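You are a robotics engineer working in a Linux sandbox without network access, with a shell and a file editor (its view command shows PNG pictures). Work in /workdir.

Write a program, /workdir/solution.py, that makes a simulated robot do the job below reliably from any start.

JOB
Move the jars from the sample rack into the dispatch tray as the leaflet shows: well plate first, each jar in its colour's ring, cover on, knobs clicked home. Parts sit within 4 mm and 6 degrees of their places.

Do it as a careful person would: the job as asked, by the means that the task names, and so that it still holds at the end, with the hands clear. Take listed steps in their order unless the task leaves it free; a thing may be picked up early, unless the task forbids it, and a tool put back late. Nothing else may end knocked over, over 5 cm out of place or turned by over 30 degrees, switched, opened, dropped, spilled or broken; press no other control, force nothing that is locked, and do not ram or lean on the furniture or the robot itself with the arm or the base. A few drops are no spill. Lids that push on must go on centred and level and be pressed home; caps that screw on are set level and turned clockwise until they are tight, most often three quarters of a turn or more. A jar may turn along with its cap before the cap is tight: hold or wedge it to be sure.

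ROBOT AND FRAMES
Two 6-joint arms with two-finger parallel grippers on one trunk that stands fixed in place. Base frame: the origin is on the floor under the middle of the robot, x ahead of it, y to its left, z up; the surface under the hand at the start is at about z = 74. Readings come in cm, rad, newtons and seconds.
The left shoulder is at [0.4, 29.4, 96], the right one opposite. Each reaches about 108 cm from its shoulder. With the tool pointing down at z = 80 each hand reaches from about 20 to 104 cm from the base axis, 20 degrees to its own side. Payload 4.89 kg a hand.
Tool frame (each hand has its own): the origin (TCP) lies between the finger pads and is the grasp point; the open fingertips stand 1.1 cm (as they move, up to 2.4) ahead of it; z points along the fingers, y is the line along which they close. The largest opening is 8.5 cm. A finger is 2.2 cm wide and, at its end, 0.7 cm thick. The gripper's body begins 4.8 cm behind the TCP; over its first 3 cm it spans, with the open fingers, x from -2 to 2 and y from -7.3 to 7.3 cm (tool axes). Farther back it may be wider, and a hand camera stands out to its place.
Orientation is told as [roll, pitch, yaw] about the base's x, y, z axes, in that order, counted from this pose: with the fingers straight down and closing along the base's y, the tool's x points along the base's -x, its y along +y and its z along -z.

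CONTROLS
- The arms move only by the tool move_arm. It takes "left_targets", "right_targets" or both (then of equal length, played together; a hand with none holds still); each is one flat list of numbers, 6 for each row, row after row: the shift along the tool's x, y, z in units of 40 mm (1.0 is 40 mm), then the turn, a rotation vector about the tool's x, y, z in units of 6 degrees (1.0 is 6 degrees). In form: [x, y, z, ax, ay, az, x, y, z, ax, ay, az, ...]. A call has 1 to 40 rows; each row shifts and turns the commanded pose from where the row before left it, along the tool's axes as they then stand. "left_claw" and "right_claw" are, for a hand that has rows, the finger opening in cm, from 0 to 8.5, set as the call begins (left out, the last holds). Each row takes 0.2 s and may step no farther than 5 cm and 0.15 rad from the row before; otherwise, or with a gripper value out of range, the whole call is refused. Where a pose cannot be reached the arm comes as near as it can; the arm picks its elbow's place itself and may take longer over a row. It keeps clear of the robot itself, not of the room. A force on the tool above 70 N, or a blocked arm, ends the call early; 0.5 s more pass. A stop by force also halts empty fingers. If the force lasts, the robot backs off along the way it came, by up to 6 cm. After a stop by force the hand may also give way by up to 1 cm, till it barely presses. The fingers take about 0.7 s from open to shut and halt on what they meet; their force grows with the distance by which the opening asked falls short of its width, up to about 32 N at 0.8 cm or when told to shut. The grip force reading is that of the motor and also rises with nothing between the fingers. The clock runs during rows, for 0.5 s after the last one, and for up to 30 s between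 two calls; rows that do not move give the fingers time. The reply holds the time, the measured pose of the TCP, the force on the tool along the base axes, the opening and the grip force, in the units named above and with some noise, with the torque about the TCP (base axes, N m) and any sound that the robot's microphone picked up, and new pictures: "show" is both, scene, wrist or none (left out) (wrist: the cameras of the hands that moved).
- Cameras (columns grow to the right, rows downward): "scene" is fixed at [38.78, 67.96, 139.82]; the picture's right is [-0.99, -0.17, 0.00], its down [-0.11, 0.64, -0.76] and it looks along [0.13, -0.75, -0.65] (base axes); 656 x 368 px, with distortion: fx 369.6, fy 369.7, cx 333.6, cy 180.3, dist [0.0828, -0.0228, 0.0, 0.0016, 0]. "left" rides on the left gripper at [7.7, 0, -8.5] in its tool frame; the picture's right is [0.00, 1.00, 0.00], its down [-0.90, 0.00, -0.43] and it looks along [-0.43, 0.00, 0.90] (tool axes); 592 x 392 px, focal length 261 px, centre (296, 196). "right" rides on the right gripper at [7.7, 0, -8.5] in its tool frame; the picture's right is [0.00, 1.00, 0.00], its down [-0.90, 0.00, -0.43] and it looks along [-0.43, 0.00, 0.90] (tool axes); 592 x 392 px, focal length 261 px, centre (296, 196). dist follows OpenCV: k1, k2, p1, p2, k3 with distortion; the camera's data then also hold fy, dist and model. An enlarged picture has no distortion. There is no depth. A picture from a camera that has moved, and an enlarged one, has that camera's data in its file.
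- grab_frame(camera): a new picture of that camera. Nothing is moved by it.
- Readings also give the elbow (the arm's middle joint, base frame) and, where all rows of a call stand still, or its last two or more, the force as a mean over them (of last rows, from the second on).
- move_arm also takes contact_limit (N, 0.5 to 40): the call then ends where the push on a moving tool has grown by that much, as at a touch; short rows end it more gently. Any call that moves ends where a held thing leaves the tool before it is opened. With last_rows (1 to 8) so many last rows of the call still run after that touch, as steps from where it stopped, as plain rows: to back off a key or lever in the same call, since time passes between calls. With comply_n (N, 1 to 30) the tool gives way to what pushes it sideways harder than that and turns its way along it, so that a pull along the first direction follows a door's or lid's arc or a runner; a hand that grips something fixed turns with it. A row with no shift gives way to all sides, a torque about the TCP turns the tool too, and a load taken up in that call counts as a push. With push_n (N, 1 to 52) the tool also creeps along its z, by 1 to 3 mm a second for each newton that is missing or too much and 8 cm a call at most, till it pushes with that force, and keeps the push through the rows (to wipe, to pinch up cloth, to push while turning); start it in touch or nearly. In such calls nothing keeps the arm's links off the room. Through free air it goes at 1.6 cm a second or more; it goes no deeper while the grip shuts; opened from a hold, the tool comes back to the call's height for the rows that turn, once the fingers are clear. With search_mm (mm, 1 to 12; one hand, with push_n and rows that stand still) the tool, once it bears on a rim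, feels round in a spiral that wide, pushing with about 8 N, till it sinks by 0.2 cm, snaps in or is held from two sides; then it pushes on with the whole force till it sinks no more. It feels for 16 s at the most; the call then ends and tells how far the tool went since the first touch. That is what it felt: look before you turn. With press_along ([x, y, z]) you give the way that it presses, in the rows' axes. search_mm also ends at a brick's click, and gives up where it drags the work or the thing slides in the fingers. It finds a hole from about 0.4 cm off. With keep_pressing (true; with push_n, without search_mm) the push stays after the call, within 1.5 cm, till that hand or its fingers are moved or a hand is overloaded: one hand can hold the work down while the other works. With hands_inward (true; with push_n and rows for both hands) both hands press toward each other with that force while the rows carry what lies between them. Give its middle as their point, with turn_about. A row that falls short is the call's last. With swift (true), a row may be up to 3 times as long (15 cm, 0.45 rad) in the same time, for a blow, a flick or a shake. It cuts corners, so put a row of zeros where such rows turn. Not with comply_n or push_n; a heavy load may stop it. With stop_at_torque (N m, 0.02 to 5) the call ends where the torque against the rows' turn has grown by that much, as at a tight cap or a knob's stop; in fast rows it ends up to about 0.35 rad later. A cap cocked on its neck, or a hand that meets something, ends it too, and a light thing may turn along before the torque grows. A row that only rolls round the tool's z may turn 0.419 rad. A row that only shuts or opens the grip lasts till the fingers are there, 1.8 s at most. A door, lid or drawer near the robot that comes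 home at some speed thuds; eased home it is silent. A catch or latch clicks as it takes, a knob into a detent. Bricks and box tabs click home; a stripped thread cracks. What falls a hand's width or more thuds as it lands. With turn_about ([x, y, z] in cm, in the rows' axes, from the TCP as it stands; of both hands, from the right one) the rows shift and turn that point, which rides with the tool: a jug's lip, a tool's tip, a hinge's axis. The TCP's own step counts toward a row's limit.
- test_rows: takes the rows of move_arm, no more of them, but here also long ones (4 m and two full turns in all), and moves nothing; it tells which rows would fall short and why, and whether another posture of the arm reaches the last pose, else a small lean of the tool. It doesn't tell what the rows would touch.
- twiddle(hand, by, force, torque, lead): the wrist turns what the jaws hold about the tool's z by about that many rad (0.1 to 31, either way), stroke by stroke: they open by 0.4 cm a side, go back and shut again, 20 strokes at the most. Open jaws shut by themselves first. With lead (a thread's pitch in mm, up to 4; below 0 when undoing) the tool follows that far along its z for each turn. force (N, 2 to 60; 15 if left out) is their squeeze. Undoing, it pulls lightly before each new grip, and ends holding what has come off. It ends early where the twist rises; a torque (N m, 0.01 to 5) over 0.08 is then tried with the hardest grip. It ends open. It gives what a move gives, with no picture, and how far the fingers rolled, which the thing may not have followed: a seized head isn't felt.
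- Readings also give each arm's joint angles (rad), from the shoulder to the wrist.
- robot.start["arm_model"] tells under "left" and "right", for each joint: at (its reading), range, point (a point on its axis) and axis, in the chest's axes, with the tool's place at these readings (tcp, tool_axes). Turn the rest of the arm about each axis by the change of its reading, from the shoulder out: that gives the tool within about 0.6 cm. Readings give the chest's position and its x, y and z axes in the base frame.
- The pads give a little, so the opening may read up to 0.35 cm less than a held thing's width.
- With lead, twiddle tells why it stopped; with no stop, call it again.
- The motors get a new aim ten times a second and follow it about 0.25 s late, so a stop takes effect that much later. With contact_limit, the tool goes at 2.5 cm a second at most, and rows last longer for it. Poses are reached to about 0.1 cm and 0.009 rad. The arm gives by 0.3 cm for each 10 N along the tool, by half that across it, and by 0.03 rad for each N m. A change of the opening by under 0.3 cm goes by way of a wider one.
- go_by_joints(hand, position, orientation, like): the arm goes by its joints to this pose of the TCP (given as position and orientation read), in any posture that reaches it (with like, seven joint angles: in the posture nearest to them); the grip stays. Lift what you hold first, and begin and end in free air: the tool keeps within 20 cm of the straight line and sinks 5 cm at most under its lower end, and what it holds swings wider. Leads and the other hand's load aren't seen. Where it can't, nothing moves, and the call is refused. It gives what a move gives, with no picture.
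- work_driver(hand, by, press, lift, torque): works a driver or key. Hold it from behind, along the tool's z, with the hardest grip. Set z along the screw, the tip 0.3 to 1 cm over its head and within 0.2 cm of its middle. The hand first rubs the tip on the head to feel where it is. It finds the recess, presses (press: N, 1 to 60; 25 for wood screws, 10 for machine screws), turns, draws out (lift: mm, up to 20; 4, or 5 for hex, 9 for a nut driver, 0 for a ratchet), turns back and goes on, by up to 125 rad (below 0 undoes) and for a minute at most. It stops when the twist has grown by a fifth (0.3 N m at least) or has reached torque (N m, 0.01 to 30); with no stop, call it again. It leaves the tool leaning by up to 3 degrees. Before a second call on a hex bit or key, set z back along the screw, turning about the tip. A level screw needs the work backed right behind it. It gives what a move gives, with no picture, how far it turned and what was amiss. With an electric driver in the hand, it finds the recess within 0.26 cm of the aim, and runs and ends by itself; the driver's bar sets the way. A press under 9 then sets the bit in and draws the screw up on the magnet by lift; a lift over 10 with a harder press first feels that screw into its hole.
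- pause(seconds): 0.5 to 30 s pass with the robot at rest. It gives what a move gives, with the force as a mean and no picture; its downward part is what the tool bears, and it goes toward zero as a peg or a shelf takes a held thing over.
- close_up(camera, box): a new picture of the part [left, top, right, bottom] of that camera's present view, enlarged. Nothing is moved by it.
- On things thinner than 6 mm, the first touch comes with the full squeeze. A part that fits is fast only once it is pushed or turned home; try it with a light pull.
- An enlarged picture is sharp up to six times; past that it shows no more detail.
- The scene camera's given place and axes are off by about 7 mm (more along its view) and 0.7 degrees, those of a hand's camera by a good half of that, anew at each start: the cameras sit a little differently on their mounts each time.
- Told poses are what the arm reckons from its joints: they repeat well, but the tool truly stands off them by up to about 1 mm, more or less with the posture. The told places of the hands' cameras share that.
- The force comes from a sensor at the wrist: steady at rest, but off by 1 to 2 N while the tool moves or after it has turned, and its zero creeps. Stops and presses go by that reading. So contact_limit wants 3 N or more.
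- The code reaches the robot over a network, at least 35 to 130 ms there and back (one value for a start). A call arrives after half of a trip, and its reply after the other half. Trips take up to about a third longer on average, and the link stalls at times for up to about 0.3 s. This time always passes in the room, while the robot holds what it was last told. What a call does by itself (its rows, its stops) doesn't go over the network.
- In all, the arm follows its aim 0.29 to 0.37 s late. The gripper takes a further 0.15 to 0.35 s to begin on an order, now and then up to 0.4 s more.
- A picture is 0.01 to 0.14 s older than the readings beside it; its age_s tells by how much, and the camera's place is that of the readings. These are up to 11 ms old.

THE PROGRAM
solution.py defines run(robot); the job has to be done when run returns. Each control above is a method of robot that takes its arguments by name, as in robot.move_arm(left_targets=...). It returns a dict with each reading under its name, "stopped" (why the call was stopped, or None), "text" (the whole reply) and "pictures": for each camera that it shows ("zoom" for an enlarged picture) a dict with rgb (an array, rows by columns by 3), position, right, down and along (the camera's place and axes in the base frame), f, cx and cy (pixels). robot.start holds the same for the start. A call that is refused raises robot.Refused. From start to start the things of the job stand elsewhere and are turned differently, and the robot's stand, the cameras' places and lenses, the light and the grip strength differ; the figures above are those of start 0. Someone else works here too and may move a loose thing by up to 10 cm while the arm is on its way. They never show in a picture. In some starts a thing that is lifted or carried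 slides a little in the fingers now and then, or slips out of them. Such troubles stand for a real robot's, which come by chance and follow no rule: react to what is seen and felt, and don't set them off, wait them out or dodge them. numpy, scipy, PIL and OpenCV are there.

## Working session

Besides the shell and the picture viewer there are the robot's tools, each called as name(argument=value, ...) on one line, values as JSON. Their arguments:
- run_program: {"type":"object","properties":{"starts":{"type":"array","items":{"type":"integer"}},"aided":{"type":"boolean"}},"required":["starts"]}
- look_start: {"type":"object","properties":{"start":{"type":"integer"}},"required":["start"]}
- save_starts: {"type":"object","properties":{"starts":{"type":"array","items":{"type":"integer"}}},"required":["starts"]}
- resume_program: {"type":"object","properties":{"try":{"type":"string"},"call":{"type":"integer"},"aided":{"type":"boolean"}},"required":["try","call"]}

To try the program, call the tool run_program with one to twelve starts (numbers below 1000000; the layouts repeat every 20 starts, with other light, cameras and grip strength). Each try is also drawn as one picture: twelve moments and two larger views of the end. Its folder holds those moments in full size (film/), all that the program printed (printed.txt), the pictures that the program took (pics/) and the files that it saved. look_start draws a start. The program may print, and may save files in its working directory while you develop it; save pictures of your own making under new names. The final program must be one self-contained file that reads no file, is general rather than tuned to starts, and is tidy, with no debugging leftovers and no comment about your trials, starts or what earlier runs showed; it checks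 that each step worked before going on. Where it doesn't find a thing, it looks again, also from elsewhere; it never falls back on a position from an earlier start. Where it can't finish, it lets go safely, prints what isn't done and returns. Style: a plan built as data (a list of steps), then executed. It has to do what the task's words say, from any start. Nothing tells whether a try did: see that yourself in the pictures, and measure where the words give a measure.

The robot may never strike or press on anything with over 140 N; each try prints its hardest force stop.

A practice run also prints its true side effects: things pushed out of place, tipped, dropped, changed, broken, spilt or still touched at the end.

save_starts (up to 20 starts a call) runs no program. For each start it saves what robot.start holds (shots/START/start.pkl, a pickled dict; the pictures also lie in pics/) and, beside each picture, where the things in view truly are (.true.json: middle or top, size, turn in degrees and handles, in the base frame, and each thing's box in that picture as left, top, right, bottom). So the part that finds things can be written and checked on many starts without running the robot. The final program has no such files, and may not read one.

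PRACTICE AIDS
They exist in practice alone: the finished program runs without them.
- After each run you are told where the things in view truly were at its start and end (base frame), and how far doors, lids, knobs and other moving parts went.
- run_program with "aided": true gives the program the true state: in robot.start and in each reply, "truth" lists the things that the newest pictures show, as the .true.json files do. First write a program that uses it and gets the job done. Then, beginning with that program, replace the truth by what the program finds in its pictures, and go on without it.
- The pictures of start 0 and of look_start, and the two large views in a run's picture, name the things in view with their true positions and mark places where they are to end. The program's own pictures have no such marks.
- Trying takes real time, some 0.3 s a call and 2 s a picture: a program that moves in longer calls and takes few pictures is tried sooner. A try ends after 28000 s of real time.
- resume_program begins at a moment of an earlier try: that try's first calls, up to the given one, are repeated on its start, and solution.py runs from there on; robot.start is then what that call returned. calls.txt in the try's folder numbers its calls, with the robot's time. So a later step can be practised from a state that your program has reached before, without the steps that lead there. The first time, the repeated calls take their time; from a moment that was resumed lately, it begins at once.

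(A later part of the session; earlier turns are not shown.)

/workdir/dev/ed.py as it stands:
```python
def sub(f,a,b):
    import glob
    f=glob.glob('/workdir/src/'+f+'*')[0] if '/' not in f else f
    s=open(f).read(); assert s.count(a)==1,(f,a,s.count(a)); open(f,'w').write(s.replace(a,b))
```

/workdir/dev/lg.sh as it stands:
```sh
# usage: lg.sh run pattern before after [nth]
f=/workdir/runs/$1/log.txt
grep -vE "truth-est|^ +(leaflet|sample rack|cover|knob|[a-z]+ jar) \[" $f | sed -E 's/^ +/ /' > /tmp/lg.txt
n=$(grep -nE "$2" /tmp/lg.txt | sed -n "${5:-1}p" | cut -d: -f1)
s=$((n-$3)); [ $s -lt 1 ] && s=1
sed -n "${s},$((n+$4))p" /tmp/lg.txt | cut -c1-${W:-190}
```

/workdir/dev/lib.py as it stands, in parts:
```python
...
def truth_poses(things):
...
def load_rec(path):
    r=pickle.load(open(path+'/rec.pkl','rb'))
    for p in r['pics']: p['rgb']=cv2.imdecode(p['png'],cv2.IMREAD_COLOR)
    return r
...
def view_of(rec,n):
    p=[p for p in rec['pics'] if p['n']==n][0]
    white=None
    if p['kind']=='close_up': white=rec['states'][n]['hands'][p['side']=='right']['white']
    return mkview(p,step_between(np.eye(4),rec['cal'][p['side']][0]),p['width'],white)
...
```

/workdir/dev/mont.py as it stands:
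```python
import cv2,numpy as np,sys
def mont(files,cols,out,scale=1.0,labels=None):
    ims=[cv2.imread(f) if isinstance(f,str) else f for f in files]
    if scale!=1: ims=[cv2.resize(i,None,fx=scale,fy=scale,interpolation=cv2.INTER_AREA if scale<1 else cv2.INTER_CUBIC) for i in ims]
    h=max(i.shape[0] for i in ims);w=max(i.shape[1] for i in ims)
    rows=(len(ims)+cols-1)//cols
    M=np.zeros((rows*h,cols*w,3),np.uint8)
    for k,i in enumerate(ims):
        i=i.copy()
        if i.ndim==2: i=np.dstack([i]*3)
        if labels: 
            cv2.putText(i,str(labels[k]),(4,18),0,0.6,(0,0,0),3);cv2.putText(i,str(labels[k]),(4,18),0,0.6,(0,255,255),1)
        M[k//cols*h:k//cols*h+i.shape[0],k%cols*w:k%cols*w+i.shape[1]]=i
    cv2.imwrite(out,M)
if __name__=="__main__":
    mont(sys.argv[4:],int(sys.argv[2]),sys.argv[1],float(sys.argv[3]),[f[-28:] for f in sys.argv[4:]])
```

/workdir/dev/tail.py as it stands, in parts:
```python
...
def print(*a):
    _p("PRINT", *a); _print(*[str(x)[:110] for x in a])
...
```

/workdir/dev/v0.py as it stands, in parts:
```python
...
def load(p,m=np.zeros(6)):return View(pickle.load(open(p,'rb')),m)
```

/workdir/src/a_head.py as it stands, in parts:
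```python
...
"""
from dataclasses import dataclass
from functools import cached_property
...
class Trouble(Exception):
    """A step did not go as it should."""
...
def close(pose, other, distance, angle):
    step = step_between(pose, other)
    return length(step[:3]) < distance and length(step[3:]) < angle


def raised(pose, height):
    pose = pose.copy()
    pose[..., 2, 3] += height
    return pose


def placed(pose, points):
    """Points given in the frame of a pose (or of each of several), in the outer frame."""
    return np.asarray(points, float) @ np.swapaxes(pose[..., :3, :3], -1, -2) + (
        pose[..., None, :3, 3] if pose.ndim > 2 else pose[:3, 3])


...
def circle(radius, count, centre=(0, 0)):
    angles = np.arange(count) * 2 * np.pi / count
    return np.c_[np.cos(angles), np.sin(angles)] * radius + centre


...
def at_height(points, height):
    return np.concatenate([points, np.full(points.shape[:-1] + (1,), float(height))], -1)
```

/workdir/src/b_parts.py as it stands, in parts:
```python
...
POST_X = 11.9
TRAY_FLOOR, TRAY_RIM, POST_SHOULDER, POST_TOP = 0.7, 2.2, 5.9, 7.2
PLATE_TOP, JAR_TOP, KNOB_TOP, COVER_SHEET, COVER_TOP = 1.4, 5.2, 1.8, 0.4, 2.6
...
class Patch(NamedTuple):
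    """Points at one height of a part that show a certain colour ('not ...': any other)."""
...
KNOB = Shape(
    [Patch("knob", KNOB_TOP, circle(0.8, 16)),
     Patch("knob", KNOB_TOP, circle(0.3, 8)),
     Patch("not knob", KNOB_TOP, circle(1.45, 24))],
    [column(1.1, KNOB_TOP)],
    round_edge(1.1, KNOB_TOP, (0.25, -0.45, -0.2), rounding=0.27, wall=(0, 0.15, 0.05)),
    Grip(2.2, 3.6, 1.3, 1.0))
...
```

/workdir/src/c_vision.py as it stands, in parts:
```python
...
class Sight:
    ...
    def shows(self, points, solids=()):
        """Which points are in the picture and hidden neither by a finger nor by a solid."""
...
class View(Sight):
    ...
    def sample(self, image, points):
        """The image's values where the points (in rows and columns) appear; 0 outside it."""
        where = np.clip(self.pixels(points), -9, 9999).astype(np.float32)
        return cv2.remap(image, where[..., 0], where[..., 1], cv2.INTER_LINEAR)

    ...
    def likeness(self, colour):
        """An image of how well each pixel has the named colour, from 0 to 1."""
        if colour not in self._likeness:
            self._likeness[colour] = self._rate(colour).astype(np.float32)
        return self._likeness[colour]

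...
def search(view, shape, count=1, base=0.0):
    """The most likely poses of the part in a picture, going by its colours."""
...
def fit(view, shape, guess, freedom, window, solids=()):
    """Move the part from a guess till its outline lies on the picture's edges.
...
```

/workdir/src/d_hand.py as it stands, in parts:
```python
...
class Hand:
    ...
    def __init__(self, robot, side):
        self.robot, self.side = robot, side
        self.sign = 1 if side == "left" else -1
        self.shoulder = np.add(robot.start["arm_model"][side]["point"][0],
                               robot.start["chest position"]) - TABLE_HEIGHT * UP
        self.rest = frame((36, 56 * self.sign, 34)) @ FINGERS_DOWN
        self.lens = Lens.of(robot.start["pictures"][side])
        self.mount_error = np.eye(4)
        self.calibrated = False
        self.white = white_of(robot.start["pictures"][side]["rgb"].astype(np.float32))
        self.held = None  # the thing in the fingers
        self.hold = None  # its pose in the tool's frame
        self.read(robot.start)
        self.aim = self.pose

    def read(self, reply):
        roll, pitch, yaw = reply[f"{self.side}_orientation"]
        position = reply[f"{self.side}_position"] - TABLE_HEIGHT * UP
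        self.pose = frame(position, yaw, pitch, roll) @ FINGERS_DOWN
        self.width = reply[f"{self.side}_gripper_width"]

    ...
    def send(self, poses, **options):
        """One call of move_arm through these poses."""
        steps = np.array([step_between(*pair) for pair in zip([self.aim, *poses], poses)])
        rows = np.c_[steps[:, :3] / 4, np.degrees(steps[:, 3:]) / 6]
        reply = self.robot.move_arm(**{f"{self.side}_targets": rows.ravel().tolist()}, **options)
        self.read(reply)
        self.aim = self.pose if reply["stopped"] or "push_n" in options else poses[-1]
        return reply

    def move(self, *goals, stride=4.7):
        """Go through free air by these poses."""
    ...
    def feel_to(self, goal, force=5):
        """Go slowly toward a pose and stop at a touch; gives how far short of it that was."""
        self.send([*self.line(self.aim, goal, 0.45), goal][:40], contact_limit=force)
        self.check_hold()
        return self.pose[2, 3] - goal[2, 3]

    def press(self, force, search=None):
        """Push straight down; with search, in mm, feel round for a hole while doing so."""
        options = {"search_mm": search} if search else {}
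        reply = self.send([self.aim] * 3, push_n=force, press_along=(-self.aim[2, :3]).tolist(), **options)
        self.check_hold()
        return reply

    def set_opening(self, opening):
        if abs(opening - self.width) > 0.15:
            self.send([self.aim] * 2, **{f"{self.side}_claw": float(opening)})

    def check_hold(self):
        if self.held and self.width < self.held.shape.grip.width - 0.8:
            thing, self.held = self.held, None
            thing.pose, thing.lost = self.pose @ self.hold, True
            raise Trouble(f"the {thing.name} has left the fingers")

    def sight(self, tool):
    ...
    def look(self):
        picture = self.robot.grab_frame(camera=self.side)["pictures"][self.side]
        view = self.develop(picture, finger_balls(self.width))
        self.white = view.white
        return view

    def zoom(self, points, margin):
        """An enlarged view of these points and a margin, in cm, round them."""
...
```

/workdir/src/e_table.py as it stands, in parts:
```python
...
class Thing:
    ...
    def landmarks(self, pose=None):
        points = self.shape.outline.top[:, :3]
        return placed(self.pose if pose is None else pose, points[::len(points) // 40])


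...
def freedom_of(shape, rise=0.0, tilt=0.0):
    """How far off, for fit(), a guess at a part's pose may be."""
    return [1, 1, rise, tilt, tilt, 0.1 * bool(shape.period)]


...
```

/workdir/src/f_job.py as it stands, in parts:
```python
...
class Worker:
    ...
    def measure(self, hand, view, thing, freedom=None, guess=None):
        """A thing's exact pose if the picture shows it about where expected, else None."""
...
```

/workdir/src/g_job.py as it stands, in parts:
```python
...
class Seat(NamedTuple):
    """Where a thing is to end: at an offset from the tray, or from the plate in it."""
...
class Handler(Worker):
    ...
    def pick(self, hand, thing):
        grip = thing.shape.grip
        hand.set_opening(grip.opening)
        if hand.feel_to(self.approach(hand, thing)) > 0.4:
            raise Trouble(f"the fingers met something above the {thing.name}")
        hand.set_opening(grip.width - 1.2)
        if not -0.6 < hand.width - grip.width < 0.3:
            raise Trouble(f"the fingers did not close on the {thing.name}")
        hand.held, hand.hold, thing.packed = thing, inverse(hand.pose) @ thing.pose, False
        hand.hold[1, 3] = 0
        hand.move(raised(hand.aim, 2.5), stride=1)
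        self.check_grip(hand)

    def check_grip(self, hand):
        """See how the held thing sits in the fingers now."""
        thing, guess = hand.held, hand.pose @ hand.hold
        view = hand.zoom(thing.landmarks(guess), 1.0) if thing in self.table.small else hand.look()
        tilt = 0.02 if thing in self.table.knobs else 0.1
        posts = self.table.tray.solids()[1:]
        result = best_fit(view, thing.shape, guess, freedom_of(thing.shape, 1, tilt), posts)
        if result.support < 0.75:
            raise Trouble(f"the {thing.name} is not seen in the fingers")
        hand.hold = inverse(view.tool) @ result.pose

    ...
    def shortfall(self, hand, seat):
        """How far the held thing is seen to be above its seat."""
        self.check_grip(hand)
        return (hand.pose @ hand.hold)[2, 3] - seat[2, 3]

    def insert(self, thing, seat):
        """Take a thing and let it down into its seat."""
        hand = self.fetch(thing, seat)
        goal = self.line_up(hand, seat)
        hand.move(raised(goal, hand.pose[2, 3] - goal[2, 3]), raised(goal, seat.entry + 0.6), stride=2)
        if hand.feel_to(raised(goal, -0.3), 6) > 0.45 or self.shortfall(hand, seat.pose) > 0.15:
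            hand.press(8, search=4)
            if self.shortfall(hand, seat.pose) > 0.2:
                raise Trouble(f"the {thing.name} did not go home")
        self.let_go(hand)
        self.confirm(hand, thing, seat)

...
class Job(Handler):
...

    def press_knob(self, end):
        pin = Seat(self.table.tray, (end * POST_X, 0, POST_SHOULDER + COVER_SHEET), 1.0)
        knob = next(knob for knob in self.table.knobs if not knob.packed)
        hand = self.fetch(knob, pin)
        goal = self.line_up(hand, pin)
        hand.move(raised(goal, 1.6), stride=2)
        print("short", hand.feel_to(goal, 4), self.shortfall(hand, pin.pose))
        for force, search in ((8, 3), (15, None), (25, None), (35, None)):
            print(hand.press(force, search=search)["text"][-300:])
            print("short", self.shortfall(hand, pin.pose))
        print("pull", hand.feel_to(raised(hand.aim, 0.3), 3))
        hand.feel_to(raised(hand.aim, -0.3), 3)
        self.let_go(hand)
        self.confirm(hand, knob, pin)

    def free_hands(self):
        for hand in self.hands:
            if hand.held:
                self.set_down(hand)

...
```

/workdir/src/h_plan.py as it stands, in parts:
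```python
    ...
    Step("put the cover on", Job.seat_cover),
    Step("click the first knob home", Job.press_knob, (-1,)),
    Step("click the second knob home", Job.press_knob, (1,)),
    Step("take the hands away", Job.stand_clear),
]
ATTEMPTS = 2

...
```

```bash
cd /workdir; W=260 bash dev/lg.sh 015_start8 "left the fingers" 16 36; echo ......;  grep -vE "truth-est|grasp_for|check_grip|hold \[|right_|chest|shortfall" runs/015_start8/log.txt | sed -E 's/^ +/ /' | awk '/short 0.886/{p=1} p' | head -32 | cut -c1-330
```

```text
 bestfit view#208 Fit([68.23 19.51 0.00 | r-0.0 p0.0 y89.3] sup 0.97 shown 0.98 doubt 0.017) moved [ 0.016 -0.174  0.    -0.     0.     0.001]
 < grasp_for (left,cover) -> ([68.23 19.51 2.35 | r-0.0 p-0.0 y-0.7],0.04)
 #209 t429.6 left 6  [68.21, 19.49, 79.21] [-0.003, 0.001, -0.012] F [0.2, -2.9, -1.9] w 8.53 0.0  
 < approach  -> [68.23 19.51 2.35 | r-0.0 p-0.0 y-0.7]
 #210 t431.9 left 8 {'contact_limit': 5} [68.22, 19.48, 76.37] [-0.003, 0.001, -0.012] F [0.2, 0.1, 0.2] w 8.53 0.1  
 #211 t433.6 left 2 {'left_claw': 5.8} [68.23, 19.48, 76.4] [-0.002, 0.0, -0.012] F [0.1, 0.4, 1.2] w 6.99 44.2  
 TRUE jar cover [68.2, 19.5, 75.3] yaw -91.0 tilt 0 in tool [0.03 0.02 1.1 ]
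 #212 t435.2 left 5  [68.21, 19.48, 78.82] [-0.003, 0.0, -0.012] F [0.3, 0.3, -1.8] w 6.99 43.1  
 TRUE jar cover [68.2, 19.5, 77.7] yaw -91.0 tilt 0 in tool [0.01 0.02 1.12]
 > check_grip (left)
 bestfit view#213 Fit([68.19 19.36 2.39 | r-0.1 p0.2 y89.2] sup 0.97 shown 0.84 doubt 0.070) moved [-0.112  0.011 -0.028 -0.002  0.002 -0.001]
 hold [0.072 0.02  2.362] [ 0.004 -0.002 -1.   ] width 6.99
 < fetch  -> left
 > line_up (left)
 #214 t437.9 left 13  [59.76, 19.39, 85.41] [-0.003, 0.005, -0.005] F [1.1, 0.7, -1.1] w 5.8 0.0 STOP stopped in row 8 (left hand): the held thing left the tool 
 TRUE jar cover [67.6, 19.6, 75.3] yaw -92.0 tilt 0 in tool [-7.89  0.28 10.07]
 ! line_up the cover has left the fingers
! insert the cover has left the fingers
PRINT While trying to put the cover on: the cover has left the fingers.
> locate_tray (left)
 > look_at (left,dispatch tray)
 #215 t439.9 left 6  [54.35, 19.23, 91.61] [0.0, -0.009, -0.014] F [0.7, 0.0, -0.5] w 5.8 0.0  
 < look_at  -> view#216
 bestfit view#216 Fit([52.58 19.11 -0.00 | r0.0 p-0.0 y-90.5] sup 0.95 shown 0.93 doubt 0.022) moved [ 0.022 -0.012  0.     0.    -0.    -0.002]
 bestfit view#216 Fit([52.52 19.24 0.70 | r-0.0 p-0.0 y-90.4] sup 0.91 shown 0.65 doubt 0.016) moved [-0.002 -0.003 -0.     0.    -0.     0.001]
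< locate_tray  -> view#216
> insert (cover)
 > fetch (cover)
 > find (left,cover)
 > look_at (left,cover,(40,32))
 #217 t444.5 left 15  [46.13, 30.4, 106.53] [-0.007, 0.0, 1.037] F [0.0, 3.4, 1.1] w 5.8 0.2  
 TRUE press knob [38.4, 20.7, 74.9] yaw 95.0 tilt 0 in tool 
 < look_at  -> view#218
 > take_stock ((view#218),(cover),())
 < take_stock  -> (cover)
 < grasp_for (left,cover) -> ([67.44 19.50 2.35 | r0.0 p0.0 y-1.7],0.14)
 < grasp_for (right,cover) -> ([67.44 19.50 2.35 | r0.0 p0.0 y-1.7],0.23)
 > pick (left,cover)
 #219 t446.6 left 2 {'left_claw': 8.5} [46.13, 30.39, 106.53] [-0.007, 0.0, 1.037] F [0.4, 3.5, 1.0] w 8.53 0.1  
 > approach (left,cover)
 < grasp_for (left,cover) -> ([67.44 19.50 2.35 | r0.0 p0.0 y-1.7],0.14)
 #220 t450.4 left 15  [67.47, 19.42, 83.62] [0.002, -0.002, -0.032] F [-0.4, 0.0, 0.0] w 8.53 0.0  
 TRUE leaflet [86.3, 21.0, 87.3] yaw -85.0 tilt 0 in tool [-18.78   2.19  -3.64]
 TRUE sample rack [59.7, -7.0, 74.8] yaw 14.0 tilt 0 in tool [  6.94 -26.67   8.75]
 bestfit view#221 Fit([67.62 19.44 0.00 | r-0.0 p0.0 y88.3] sup 0.98 shown 1.00 doubt 0.017) moved [-0.054 -0.184  0.    -0.     0.    -0.   ]
 < grasp_for (left,cover) -> ([67.62 19.44 2.35 | r-0.0 p-0.0 y-1.7],0.05)
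 #222 t452.5 left 6  [67.64, 19.37, 79.38] [0.002, -0.002, -0.032] F [0.0, -0.6, 0.0] w 8.53 0.0  
 < approach  -> [67.62 19.44 2.35 | r-0.0 p-0.0 y-1.7]
 #223 t454.8 left 8 {'contact_limit': 5} [67.7, 19.3, 76.5] [0.002, -0.002, -0.032] F [0.0, 0.5, 0.3] w 8.53 0.0  
 #224 t456.4 left 2 {'left_claw': 5.8} [67.7, 19.3, 76.53] [0.0, -0.002, -0.032] F [-0.4, 0.3, -0.2] w 6.99 44.0  
 TRUE jar cover [67.6, 19.3, 75.3] yaw -92.0 tilt 0 in tool [ 0.1  -0.    1.23]
 #225 t458.3 left 5  [67.66, 19.34, 78.97] [0.0, -0.002, -0.032] F [-0.3, 0.5, -1.9] w 6.99 43.5  
 TRUE jar cover [67.5, 19.4, 77.8] yaw -92.0 tilt 0 in tool [0.16 0.05 1.17]
......
PRINT short 0.8864487531836609 0.8905979301261979
 #263 t515.8 left 3 {'push_n': 8, 'search_mm': 3} [52.68, 31.25, 83.17] [0.005, 0.0, 1.478] F [0.7, 0.1, 0.6] w 2.15 43.0 STOP stopped in row 3 (left hand): it sank and bears again, or is held from two sides ['the left tool went since the first touch: [-0.02, 0.03, -0.09]', 'heard: snap']
 TRUE yellow powder jar [55.3, 16.7, 77.3] yaw 41.0 tilt 0 in tool [14.24 -3.99  5.85]
 TRUE pink powder jar [49.8, 16.7, 77.3] yaw 133.0 tilt 0 in tool [14.75  1.49  5.88]
 TRUE press knob [52.7, 31.2, 81.2] yaw -104.0 tilt 0 in tool [ 0.05 -0.03  1.97]
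PRINT 1]
the left tool went since the first touch: [-0.02, 0.03, -0.09]
heard: snap
stopped in row 3 (left hand): it sank and bears again, or is held from two sides; the commanded pose is now the measured one
 bestfit view#264 Fit([52.70 30.96 6.40 | r0.1 p-0.3 y119.7] sup 0.90 shown 0.88 doubt 0.061) moved [-0.13   0.017 -0.026 -0.    -0.     0.   ]
PRINT short 0.12711481383860157
 #265 t517.1 left 3 {'push_n': 15} [52.68, 31.25, 83.16] [0.004, 0.0, 1.478] F [-3.3, 0.4, 15.8] w 2.15 43.4  
PRINT pper_force: 0.2
left joints allow a turn about the tool's z of: [4.363, -1.571]
 bestfit view#266 Fit([52.70 30.95 6.40 | r-0.1 p-0.4 y119.6] sup 0.90 shown 0.85 doubt 0.062) moved [-0.141  0.026 -0.018  0.    -0.001 -0.   ]
PRINT short 0.12025424626519499
 #267 t518.5 left 3 {'push_n': 25} [52.69, 31.24, 83.16] [0.004, 0.0, 1.48] F [-5.9, 0.3, 26.3] w 2.15 43.3  
PRINT pper_force: 0.0
left joints allow a turn about the tool's z of: [4.363, -1.571]
 bestfit view#268 Fit([52.71 30.95 6.41 | r-0.2 p-0.4 y119.6] sup 0.88 shown 0.88 doubt 0.062) moved [-0.132  0.02  -0.008  0.    -0.     0.   ]
PRINT short 0.130342495337346
 #269 t519.9 left 3 {'push_n': 35} [52.69, 31.24, 83.14] [0.0, -0.001, 1.478] F [-8.2, 0.6, 33.6] w 2.15 43.4  
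 TRUE red powder jar [55.4, 27.1, 77.3] yaw 110.0 tilt 0 in tool [ 3.88 -3.08  5.84]
 TRUE jar cover [52.7, 19.2, 81.2] yaw -91.0 tilt 0 in tool [11.99 -1.13  1.93]
PRINT per_force: 0.2
left joints allow a turn about the tool's z of: [4.363, -1.571]
 bestfit view#270 Fit([52.73 30.95 6.36 | r-0.4 p-0.5 y119.4] sup 0.88 shown 0.88 doubt 0.062) moved [-0.137  0.012 -0.048  0.001 -0.001 -0.   ]
PRINT short 0.12760313000198487
 #271 t521.1 left 2 {'contact_limit': 3} [52.7, 31.24, 83.15] [0.0, -0.001, 1.479] F [-0.3, 0.2, -0.1] w 2.15 43.3 STOP stopped in row 2 (left hand): the force on the tool changed by as much as was asked 
PRINT pull -0.2899999999999956
 #272 t522.1 left 2 {'contact_limit': 3} [52.7, 31.24, 83.15] [0.0, -0.001, 1.478] F [0.6, 0.1, -0.1] w 2.15 43.1 STOP stopped in row 2 (left hand): the force on the tool changed by as much as was asked 
> let_go (left)
```

```bash
cd /workdir && grep -E "#2[4-9][0-9] t|#30. t|TRUE press|bestfit|fit view|^==" runs/015_start8/log.txt | sed -E 's/^ +/ /' | awk '/== click the first/{p=1} p' | grep -v "push_n': [123]" | cut -c1-250 | sed -E 's/STOP stopped in row ([0-9]+) \(left hand\)/STOP \1/' | head -70
```

```text
== click the first knob home
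 TRUE press knob [38.4, 20.7, 74.9] yaw 95.0 tilt 0 in tool 
 bestfit view#241 Fit([30.34 3.40 0.11 | r0.0 p0.0 y0.0] sup 1.00 shown 1.00 doubt 0.057) moved [-0.038  0.025  0.11   0.     0.     0.   ]
 #242 t484.6 left 6  [30.33, 3.37, 78.82] [-0.004, -0.002, -0.527] F [0.3, -2.0, -0.6] w 3.6 0.1  
 TRUE press knob [30.2, -2.6, 74.9] yaw 136.0 tilt 0 in tool [-2.88 -5.21  3.95]
 #243 t486.5 left 6 {'contact_limit': 5} [30.34, 3.4, 76.82] [-0.004, -0.002, -0.527] F [-0.3, 0.2, 0.0] w 3.6 0.0  
 #244 t488.1 left 2 {'left_claw': 1.0000000000000002} [30.33, 3.4, 76.82] [-0.004, -0.002, -0.527] F [-0.3, 0.3, 0.1] w 0.99 0.1  
 #245 t490.4 left 2 {'left_claw': 3.6} [30.33, 3.4, 76.82] [-0.004, -0.002, -0.527] F [-0.3, 0.5, -0.1] w 3.6 0.0  
 #246 t492.6 left 5  [30.3, 3.39, 83.47] [-0.004, -0.002, -0.527] F [0.1, 0.2, -0.8] w 3.6 0.0  
 bestfit view#248 Fit([30.23 -2.70 0.13 | r-0.0 p0.0 y-0.0] sup 0.88 shown 0.90 doubt 0.096) moved [-0.033  0.069  0.131 -0.     0.    -0.   ]
 #249 t495.3 left 5  [30.24, -2.68, 83.44] [0.0, 0.002, -0.606] F [0.2, 0.0, -0.8] w 3.6 0.1  
 bestfit view#251 Fit([30.24 -2.74 0.10 | r0.0 p0.0 y0.0] sup 1.00 shown 1.00 doubt 0.057) moved [-0.037  0.032  0.104  0.     0.     0.   ]
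 #252 t498.1 left 6  [30.22, -2.72, 78.81] [0.0, 0.002, -0.606] F [0.0, -0.3, -0.3] w 3.6 0.0  
 #253 t500.0 left 6 {'contact_limit': 5} [30.25, -2.7, 76.88] [0.0, 0.002, -0.614] F [0.4, 0.2, 0.2] w 3.6 0.1  
 #254 t501.6 left 2 {'left_claw': 1.0000000000000002} [30.25, -2.7, 76.89] [0.0, 0.002, -0.614] F [0.2, -0.1, 0.5] w 2.15 43.4  
 TRUE press knob [30.2, -2.7, 74.9] yaw 136.0 tilt 0 in tool [ 0.04 -0.03  1.99]
 #255 t503.3 left 5  [30.25, -2.73, 79.31] [0.0, 0.002, -0.614] F [0.3, -0.1, -0.9] w 2.15 43.2  
 TRUE press knob [30.2, -2.7, 77.3] yaw 136.0 tilt 0 in tool [ 0.05 -0.    2.01]
 bestfit view#256 Fit([30.21 -2.80 2.51 | r-0.1 p0.0 y-0.0] sup 0.86 shown 0.90 doubt 0.062) moved [-0.051 -0.06  -0.014 -0.001  0.    -0.   ]
 #257 t510.8 left 33  [52.7, 31.13, 86.0] [-0.003, 0.002, 1.47] F [-0.5, 7.9, 2.3] w 2.15 43.3  
 TRUE press knob [52.7, 31.0, 84.0] yaw -105.0 tilt 1 in tool [ 0.13 -0.01  2.  ]
 TRUE press knob [38.4, 20.7, 74.9] yaw 95.0 tilt 0 in tool 
 fit view#258 Fit([52.61 19.12 -0.00 | r0.0 p0.0 y-90.4] sup 0.91 shown 0.50 doubt 0.028) moved [-0.025  0.004  0.     0.     0.     0.   ]
 bestfit view#259 Fit([52.76 30.83 9.21 | r-0.1 p0.1 y119.4] sup 0.86 shown 0.90 doubt 0.063) moved [-0.146  0.009 -0.036 -0.001 -0.     0.   ]
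 #260 t512.2 left 2  [52.68, 31.2, 84.73] [-0.002, 0.002, 1.478] F [-0.3, 7.4, 2.6] w 2.15 42.9  
 TRUE press knob [52.7, 31.1, 82.8] yaw -104.0 tilt 1 in tool [ 0.09 -0.03  1.93]
 #261 t513.6 left 5 {'contact_limit': 4} [52.69, 31.22, 83.93] [0.0, 0.002, 1.478] F [-1.0, 1.3, -1.4] w 2.15 43.3 STOP 4: the force on the tool changed by as much as was asked 
 TRUE press knob [52.7, 31.1, 82.0] yaw -104.0 tilt 0 in tool [ 0.11 -0.02  1.93]
 TRUE press knob [52.7, 31.1, 82.0] yaw -104.0 tilt 1 in tool 
 bestfit view#262 Fit([52.74 30.89 7.12 | r-0.1 p-0.0 y119.8] sup 0.84 shown 0.90 doubt 0.064) moved [-0.168  0.017 -0.062 -0.001  0.     0.   ]
 #263 t515.8 left 3 {'push_n': 8, 'search_mm': 3} [52.68, 31.25, 83.17] [0.005, 0.0, 1.478] F [0.7, 0.1, 0.6] w 2.15 43.0 STOP 3: it sank and bears again, or is held from two sides ['the left tool went since the first touch
 TRUE press knob [52.7, 31.2, 81.2] yaw -104.0 tilt 0 in tool [ 0.05 -0.03  1.97]
 bestfit view#264 Fit([52.70 30.96 6.40 | r0.1 p-0.3 y119.7] sup 0.90 shown 0.88 doubt 0.061) moved [-0.13   0.017 -0.026 -0.    -0.     0.   ]
 bestfit view#266 Fit([52.70 30.95 6.40 | r-0.1 p-0.4 y119.6] sup 0.90 shown 0.85 doubt 0.062) moved [-0.141  0.026 -0.018  0.    -0.001 -0.   ]
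 bestfit view#268 Fit([52.71 30.95 6.41 | r-0.2 p-0.4 y119.6] sup 0.88 shown 0.88 doubt 0.062) moved [-0.132  0.02  -0.008  0.    -0.     0.   ]
 bestfit view#270 Fit([52.73 30.95 6.36 | r-0.4 p-0.5 y119.4] sup 0.88 shown 0.88 doubt 0.062) moved [-0.137  0.012 -0.048  0.001 -0.001 -0.   ]
 #271 t521.1 left 2 {'contact_limit': 3} [52.7, 31.24, 83.15] [0.0, -0.001, 1.479] F [-0.3, 0.2, -0.1] w 2.15 43.3 STOP 2: the force on the tool changed by as much as was asked 
 #272 t522.1 left 2 {'contact_limit': 3} [52.7, 31.24, 83.15] [0.0, -0.001, 1.478] F [0.6, 0.1, -0.1] w 2.15 43.1 STOP 2: the force on the tool changed by as much as was asked 
 #273 t523.5 left 2 {'left_claw': 3.6} [52.7, 31.24, 83.14] [0.0, -0.001, 1.479] F [0.6, 0.2, 0.3] w 3.6 0.0  
 #274 t525.6 left 7  [52.67, 31.25, 88.18] [0.0, -0.001, 1.479] F [0.1, 0.3, -0.9] w 3.6 0.3  
 bestfit view#275 Fit([52.74 31.02 6.30 | r0.0 p0.0 y119.3] sup 0.96 shown 1.00 doubt 0.025) moved [-0.079 -0.023  0.     0.     0.    -0.   ]
 fit view#275 Fit([52.62 19.11 -0.00 | r0.0 p0.0 y-90.5] sup 0.87 shown 0.50 doubt 0.030) moved [ 0.012  0.008  0.    -0.     0.    -0.001]
== click the second knob home
 #276 t529.0 left 9  [38.47, 20.54, 83.54] [-0.004, 0.0, 1.135] F [0.6, -1.0, -0.5] w 3.6 0.1  
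 bestfit view#278 Fit([38.43 20.50 0.11 | r-0.0 p0.0 y-0.0] sup 1.00 shown 1.00 doubt 0.058) moved [-0.026 -0.053  0.111 -0.     0.     0.   ]
 #279 t531.7 left 6  [38.47, 20.54, 78.83] [0.0, 0.002, 1.135] F [0.6, -1.4, -0.6] w 3.6 0.1  
 #280 t533.5 left 6 {'contact_limit': 5} [38.47, 20.53, 76.87] [0.0, 0.002, 1.135] F [-0.3, 0.1, 0.1] w 3.6 0.0  
 #281 t535.2 left 2 {'left_claw': 1.0000000000000002} [38.47, 20.52, 76.88] [0.0, 0.002, 1.135] F [-0.4, 0.2, 0.8] w 2.15 44.0  
 TRUE press knob [38.5, 20.7, 74.9] yaw 95.0 tilt 0 in tool [-0.18  0.05  1.98]
 #282 t537.0 left 5  [38.49, 20.53, 79.33] [0.0, 0.002, 1.135] F [-0.6, 0.4, -1.1] w 2.15 43.7  
 TRUE press knob [38.6, 20.6, 77.3] yaw 95.0 tilt 0 in tool [-0.11 -0.07  2.03]
 bestfit view#283 Fit([38.56 20.43 2.56 | r-0.0 p-0.0 y0.0] sup 0.84 shown 0.90 doubt 0.064) moved [ 0.083 -0.065 -0.003 -0.    -0.     0.   ]
 #284 t540.9 left 14  [52.52, 7.15, 85.91] [0.002, 0.002, 1.475] F [-0.4, 1.2, 0.2] w 2.15 43.6  
 TRUE press knob [52.5, 7.3, 84.0] yaw 114.0 tilt 0 in tool [-0.15  0.03  1.91]
 fit view#285 Fit([52.61 19.12 -0.00 | r0.0 p0.0 y-90.5] sup 0.98 shown 0.41 doubt 0.029) moved [-0.009 -0.011  0.     0.    -0.    -0.001]
 bestfit view#286 Fit([52.58 7.09 9.12 | r0.1 p-0.0 y19.4] sup 0.86 shown 0.88 doubt 0.065) moved [ 0.014 -0.132 -0.045  0.    -0.001  0.   ]
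 #287 t542.2 left 2  [52.51, 7.17, 84.64] [0.002, 0.002, 1.475] F [-0.3, 1.3, 0.2] w 2.15 43.8  
 TRUE press knob [52.5, 7.3, 82.7] yaw 114.0 tilt 0 in tool [-0.13  0.02  1.94]
 #288 t543.6 left 5 {'contact_limit': 4} [52.5, 7.18, 83.92] [0.004, 0.0, 1.475] F [-1.1, 0.9, -1.4] w 2.15 44.1 STOP 4: the force on the tool changed by as much as was asked 
 TRUE press knob [52.5, 7.3, 82.0] yaw 114.0 tilt 0 in tool [-0.12  0.    1.92]
 bestfit view#289 Fit([52.56 7.09 7.15 | r0.3 p-0.0 y19.4] sup 0.86 shown 0.88 doubt 0.064) moved [ 0.003 -0.167 -0.02   0.    -0.001  0.   ]
 #290 t549.2 left 3 {'push_n': 8, 'search_mm': 3} [52.74, 7.36, 83.17] [0.004, 0.007, 1.476] F [1.7, -1.2, -1.4] w 2.15 43.6 STOP 3: it sank and bears again, or is held from two sides ['the left tool went since the first to
 TRUE press knob [52.7, 31.3, 81.2] yaw -104.0 tilt 0 in tool [-23.84   2.3    1.81]
 TRUE press knob [52.7, 7.5, 81.2] yaw 114.0 tilt 0 in tool [-0.15  0.05  1.97]
 bestfit view#291 Fit([52.78 7.25 6.39 | r0.0 p0.1 y19.3] sup 0.88 shown 0.85 doubt 0.064) moved [-0.001 -0.157 -0.034  0.    -0.     0.   ]
 bestfit view#293 Fit([52.79 7.25 6.39 | r0.1 p0.1 y19.2] sup 0.88 shown 0.88 doubt 0.064) moved [-0.006 -0.161 -0.018  0.     0.    -0.   ]
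 TRUE press knob [52.8, 7.5, 81.2] yaw 114.0 tilt 0 in tool [-0.17 -0.04  1.96]
 bestfit view#295 Fit([52.79 7.25 6.39 | r0.1 p0.0 y19.1] sup 0.86 shown 0.88 doubt 0.064) moved [-0.008 -0.168 -0.017  0.001  0.001  0.   ]
 bestfit view#297 Fit([52.80 7.27 6.37 | r0.0 p-0.1 y19.0] sup 0.88 shown 0.88 doubt 0.065) moved [ 0.031 -0.15   0.051 -0.    -0.     0.   ]
 #298 t554.5 left 2 {'contact_limit': 3} [52.73, 7.35, 83.07] [0.004, 0.011, 1.476] F [0.1, 0.0, 0.2] w 2.15 44.0 STOP 2: the force on the tool changed by as much as was asked 
```

```bash
cd /workdir && cat > /tmp/e1.py <<'EOF'
import sys; sys.path.insert(0,'dev')
from ed import sub
sub('b_','rounding=0.27, wall=(0, 0.15, 0.05))','rounding=0.27, wall=(0, 0.15, 0))')
s=open('src/g_job.py').read()
a=s.index('    def press_knob'); b=s.index('    def free_hands')
s=s[:a]+'''    def seat_knob(self, end):
        height = POST_SHOULDER + COVER_SHEET
        knob = next(knob for knob in self.table.knobs if not knob.packed)
        self.insert(knob, Seat(self.table.tray, (end * POST_X, 0, height), POST_TOP - height))

'''+s[b:]
open('src/g_job.py','w').write(s)
sub('h_','Job.press_knob, (-1,)','Job.seat_knob, (-1,)')
sub('h_','Job.press_knob, (1,)','Job.seat_knob, (1,)')
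sub('h_','ATTEMPTS = 2','ATTEMPTS = 3')
sub('g_','''            if self.shortfall(hand, seat.pose) > 0.2:
                raise Trouble(f"the {thing.name} did not go home")
''','''            if self.shortfall(hand, seat.pose) > 0.3:
                raise Trouble(f"the {thing.name} did not go home")
        if thing in self.table.knobs:
            hand.click_home()
''')
sub('g_','self.shortfall(hand, seat.pose) > 0.15:','self.shortfall(hand, seat.pose) > 0.25:')
sub('d_','''        reply = self.send([self.aim] * 3, push_n=force, press_along=(-self.aim[2, :3]).tolist(), **options)
        self.check_hold()
        return reply
''','''        self.send([self.aim] * 3, push_n=force, press_along=(-self.aim[2, :3]).tolist(), **options)
        self.check_hold()

    def click_home(self):
        """Press the held part down till it has been heard to snap in, or resists a light pull."""
        for force in (14, 25, 35):
            self.press(force)
            if self.snapped:
                return
        self.move(self.aim)
        if self.feel_to(raised(self.aim, 0.4), 3) > -0.25:
            raise Trouble(f"the {self.held.name} does not click home")
        self.press(14)
''')
sub('d_','''        self.read(reply)
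        self.aim = self.pose if''','''        self.read(reply)
        self.snapped |= bool(re.search(r"heard:.*(snap|click)", reply["text"]))
        self.aim = self.pose if''')
sub('d_','''        self.read(robot.start)
''','''        self.snapped = False  # it has been heard to snap in
        self.read(robot.start)
''')
sub('a_','from dataclasses import','import re\nfrom dataclasses import')
sub('g_','''        hand.set_opening(grip.width - 1.2)
''','''        pose = self.measure(hand, self.close_view(hand, thing, thing.pose), thing)
        if pose is None or not close(pose, thing.pose, 0.45, 0.1):
            thing.lost = True
            raise Trouble(f"the {thing.name} is no longer between the fingers")
        thing.pose = pose
        hand.set_opening(grip.width - 1.2)
''')
sub('g_','''        hand.hold[1, 3] = 0
        hand.move(raised(hand.aim, 2.5), stride=1)
        self.check_grip(hand)
''','''        hand.hold[1, 3], hand.snapped = 0, False
        hand.move(raised(hand.aim, 2.5), stride=1)

    def close_view(self, hand, thing, pose):
        return hand.zoom(thing.landmarks(pose), 1.0) if thing in self.table.small else hand.look()
''')
sub('g_','''        view = hand.zoom(thing.landmarks(guess), 1.0) if thing in self.table.small else hand.look()
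        tilt''','''        view = self.close_view(hand, thing, guess)
        tilt''')
sub('g_','if result.support < 0.75:','if result.support < 0.7:')
EOF
python3 /tmp/e1.py; cat dev/t1.py
cat > /tmp/d.py <<'EOF'
import sys; sys.path.insert(0,'/workdir/dev')
from lib import *
for run in ('013_start8','015_start8'):
  rec=load_rec('runs/'+run)
  for p in rec['pics']:
    if p['kind']!='grab_frame' or p['n']<226: continue
    v=view_of(rec,p['n'])
    for T in truth_poses(p['truth']).get('knob',[]):
        if T[2,3]<0.5 and v.shows(placed(T,[[0,0,1.8]]))[0]:
            r=fit(v,KNOB,T,freedom_of(KNOB),0.5)
            print(p['n'],p['by'][-2:],'%.2f'%r.support,[round(float(v.sample(v.likeness(q.colour),placed(r.pose,at_height(q.points,q.height))[None]).mean()),2) for q in KNOB.patches],v.sample(np.dstack(v._hsv),placed(r.pose,[[0,0,1.8]])[None]).ravel())
EOF
python3 /tmp/d.py
```

```text
from lib import *
print(CAMERA_MOUNT)
SH={'tray':TRAY,'plate':PLATE,'cover':COVER,'rack':RACK,'leaflet':LEAFLET,'knob':KNOB,**{c:jar_shape(c) for c in WELLS}}
rows=[];tm={k:0 for k in SH}
for i in range(0,60):
  s=pickle.load(open(f'shots/{i}/start.pkl','rb'))
  for c in('left','right'):
    v=mkview(s['pictures'][c]);tr=truth_poses(json.load(open(f'shots/{i}/pics/000_{c}.true.json'))['things'])
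    for k,sh in SH.items():
        if k not in tr: continue
        t=time.time();ps=search(v,sh,3 if k=='knob' else 1);tm[k]+=time.time()-t
        hit=set()
        for p in ps:
            f=fit(v,sh,p,[1,1,.5,0,0,.1 if sh.period else 0],0.5 if sh.period else 0.3) if sh.outline else Fit(p,1,1,0)
            m=colour_match(v,sh,f.pose)
            d=[length(f.pose[:2,3]-T[:2,3]) for T in tr[k]];j=np.argmin(d)
            dy=(wrapped((heading(f.pose)-heading(tr[k][j]))*2*np.pi/sh.period)*sh.period/2/np.pi) if sh.period else 0
            ok=d[j]<2.5 and abs(dy)<0.1
            if ok:hit.add(j)
            vis=np.mean([v.shows(placed(f.pose,at_height(q.points,q.height))).mean() for q in sh.patches])
            rows.append((k,i,c,ok,m,f.support,vis,d[j],dy,length(v.eye[:2]-f.pose[:2,3])/v.eye[2],f.pose[2,3],*step_between(tr[k][j],f.pose)[:2]))
        for j,T in enumerate(tr[k]):
            vis=np.mean([v.shows(placed(T,at_height(q.points,q.height))).mean() for q in sh.patches])
            if j not in hit and vis>0.9: print('missed',k,i,c,round(length(v.eye[:2]-T[:2,3])/v.eye[2],2))
pickle.dump(rows,open('dev/rows.pkl','wb'))
for k in SH:
    G=np.array([r[4:] for r in rows if r[0]==k and r[3] and r[6]>0.7]);B=[r for r in rows if r[0]==k and not r[3] and r[6]>0.7]
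    print(k,'t %.2f'%(tm[k]/120),len(G),'match',np.percentile(G[:,0],[0,10,50]),'support',np.percentile(G[:,1],[0,10,50]),'d',np.percentile(G[:,3],[50,100]),'dy',abs(G[:,4]).max().round(3),'z',np.percentile(G[:,6],[5,50,95]),G[:,7:].mean(0))
    for b in sorted(B,key=lambda r:-r[4]*r[5])[:4]: print('    false',b[1:3],np.array(b[4:]))
227 ['approach', 'look'] 1.00 [1.0, 1.0, 0.92] [1.26  0.642 0.83 ]
227 ['approach', 'look'] 1.00 [1.0, 1.0, 0.47] [3.629 0.772 0.996]
239 ['approach', 'look'] 1.00 [1.0, 1.0, 0.89] [2.016 0.658 0.9  ]
239 ['approach', 'look'] 1.00 [1.0, 1.0, 0.54] [3.112 0.76  1.004]
241 ['look_at', 'look'] 1.00 [1.0, 1.0, 1.0] [1.292 0.585 0.986]
241 ['look_at', 'look'] 1.00 [1.0, 1.0, 0.85] [2.866 0.731 0.938]
243 ['approach', 'look'] 1.00 [1.0, 1.0, 0.92] [2.496 0.651 0.833]
243 ['approach', 'look'] 1.00 [0.62, 1.0, 0.38] [3.519 0.769 0.988]
250 ['approach', 'look'] 1.00 [1.0, 1.0, 0.83] [1.299 0.659 0.94 ]
252 ['look_at', 'look'] 1.00 [1.0, 1.0, 0.97] [1.426 0.569 1.032]
252 ['look_at', 'look'] 1.00 [1.0, 1.0, 0.85] [3.207 0.728 0.938]
254 ['approach', 'look'] 1.00 [1.0, 1.0, 0.89] [1.057 0.665 0.851]
240 ['approach', 'look'] 1.00 [1.0, 1.0, 0.91] [2.138 0.653 0.845]
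240 ['approach', 'look'] 1.00 [1.0, 1.0, 0.55] [2.895 0.764 0.994]
247 ['approach', 'look'] 0.91 [0.99, 1.0, 0.82] [2.082 0.669 0.942]
247 ['approach', 'look'] 1.00 [0.95, 1.0, 0.45] [3.081 0.765 0.991]
250 ['approach', 'look'] 1.00 [1.0, 1.0, 0.88] [1.257 0.662 0.85 ]
275 ['confirm', 'look'] 0.94 [0.63, 1.0, 0.54] [2.651 0.64  0.883]
277 ['approach', 'look'] 1.00 [1.0, 1.0, 0.9] [2.596 0.626 1.057]
```

```bash
cd /workdir && python3 - <<'EOF'
import sys; sys.path.insert(0,'dev')
from ed import sub
sub('b_','Patch("not knob", KNOB_TOP, circle(1.45, 24))','Patch("not knob", 1.2, circle(1.7, 24))')
EOF
ls dev; python3 -c "
import json
for t in json.load(open('shots/1/pics/000_scene.true.json'))['things']: print(t)" | cut -c1-330 | tail -5
```

```text
base.py
build.sh
d1.py
d2.py
d3.py
d4.py
d5.py
d6.py
d7.py
ed.py
lg.sh
lib.py
m0.npy
m1.py
m2.py
m3.py
m4.py
mont.py
rows.pkl
t1.py
tail.py
v0.py
x1.py
{'name': 'jar cover', 'centre': [77.5, 23.0, 75.3], 'size': [25.8, 9.6, 2.6], 'yaw': -90.0, 'tilt': 0, 'foot_top_z': [74.0, 76.6], 'box': [233, 168, 318, 215]}
{'name': 'press knob', 'centre': [48.3, 4.6, 74.9], 'size': [2.2, 2.2, 1.8], 'yaw': -75.0, 'tilt': 0, 'foot_top_z': [74.0, 75.8], 'box': [392, 196, 400, 205]}
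{'name': 'press knob', 'centre': [47.3, -9.4, 74.9], 'size': [2.2, 2.2, 1.8], 'yaw': -142.0, 'tilt': 0, 'foot_top_z': [74.0, 75.8], 'box': [423, 178, 431, 186]}
{'name': 'teal t-shirt', 'centre': [66.9, -23.6, 78.6], 'corners': [[58.2, -32.2, 80.8], [76.4, -33.8, 75.5], [74.9, -14.1, 74.5], [62.3, -11.8, 75.0]], 'top_z': 88.1, 'own_corners': [[76.7, -27.9, 74.2], [73.5, -26.0, 74.1], [76.5, -19.6, 77.1], [76.5, -21.1, 74.4]], 'lies_open': 0.12, 'neck': [61.0, -21.5, 81.9], 'box': [366, 
{'name': 'sample rack', 'centre': [71.5, 0.0, 74.8], 'size': [22.5, 11.5, 1.6], 'yaw': 0.0, 'tilt': 0, 'foot_top_z': [74.0, 75.5], 'box': [308, 147, 384, 188]}
```

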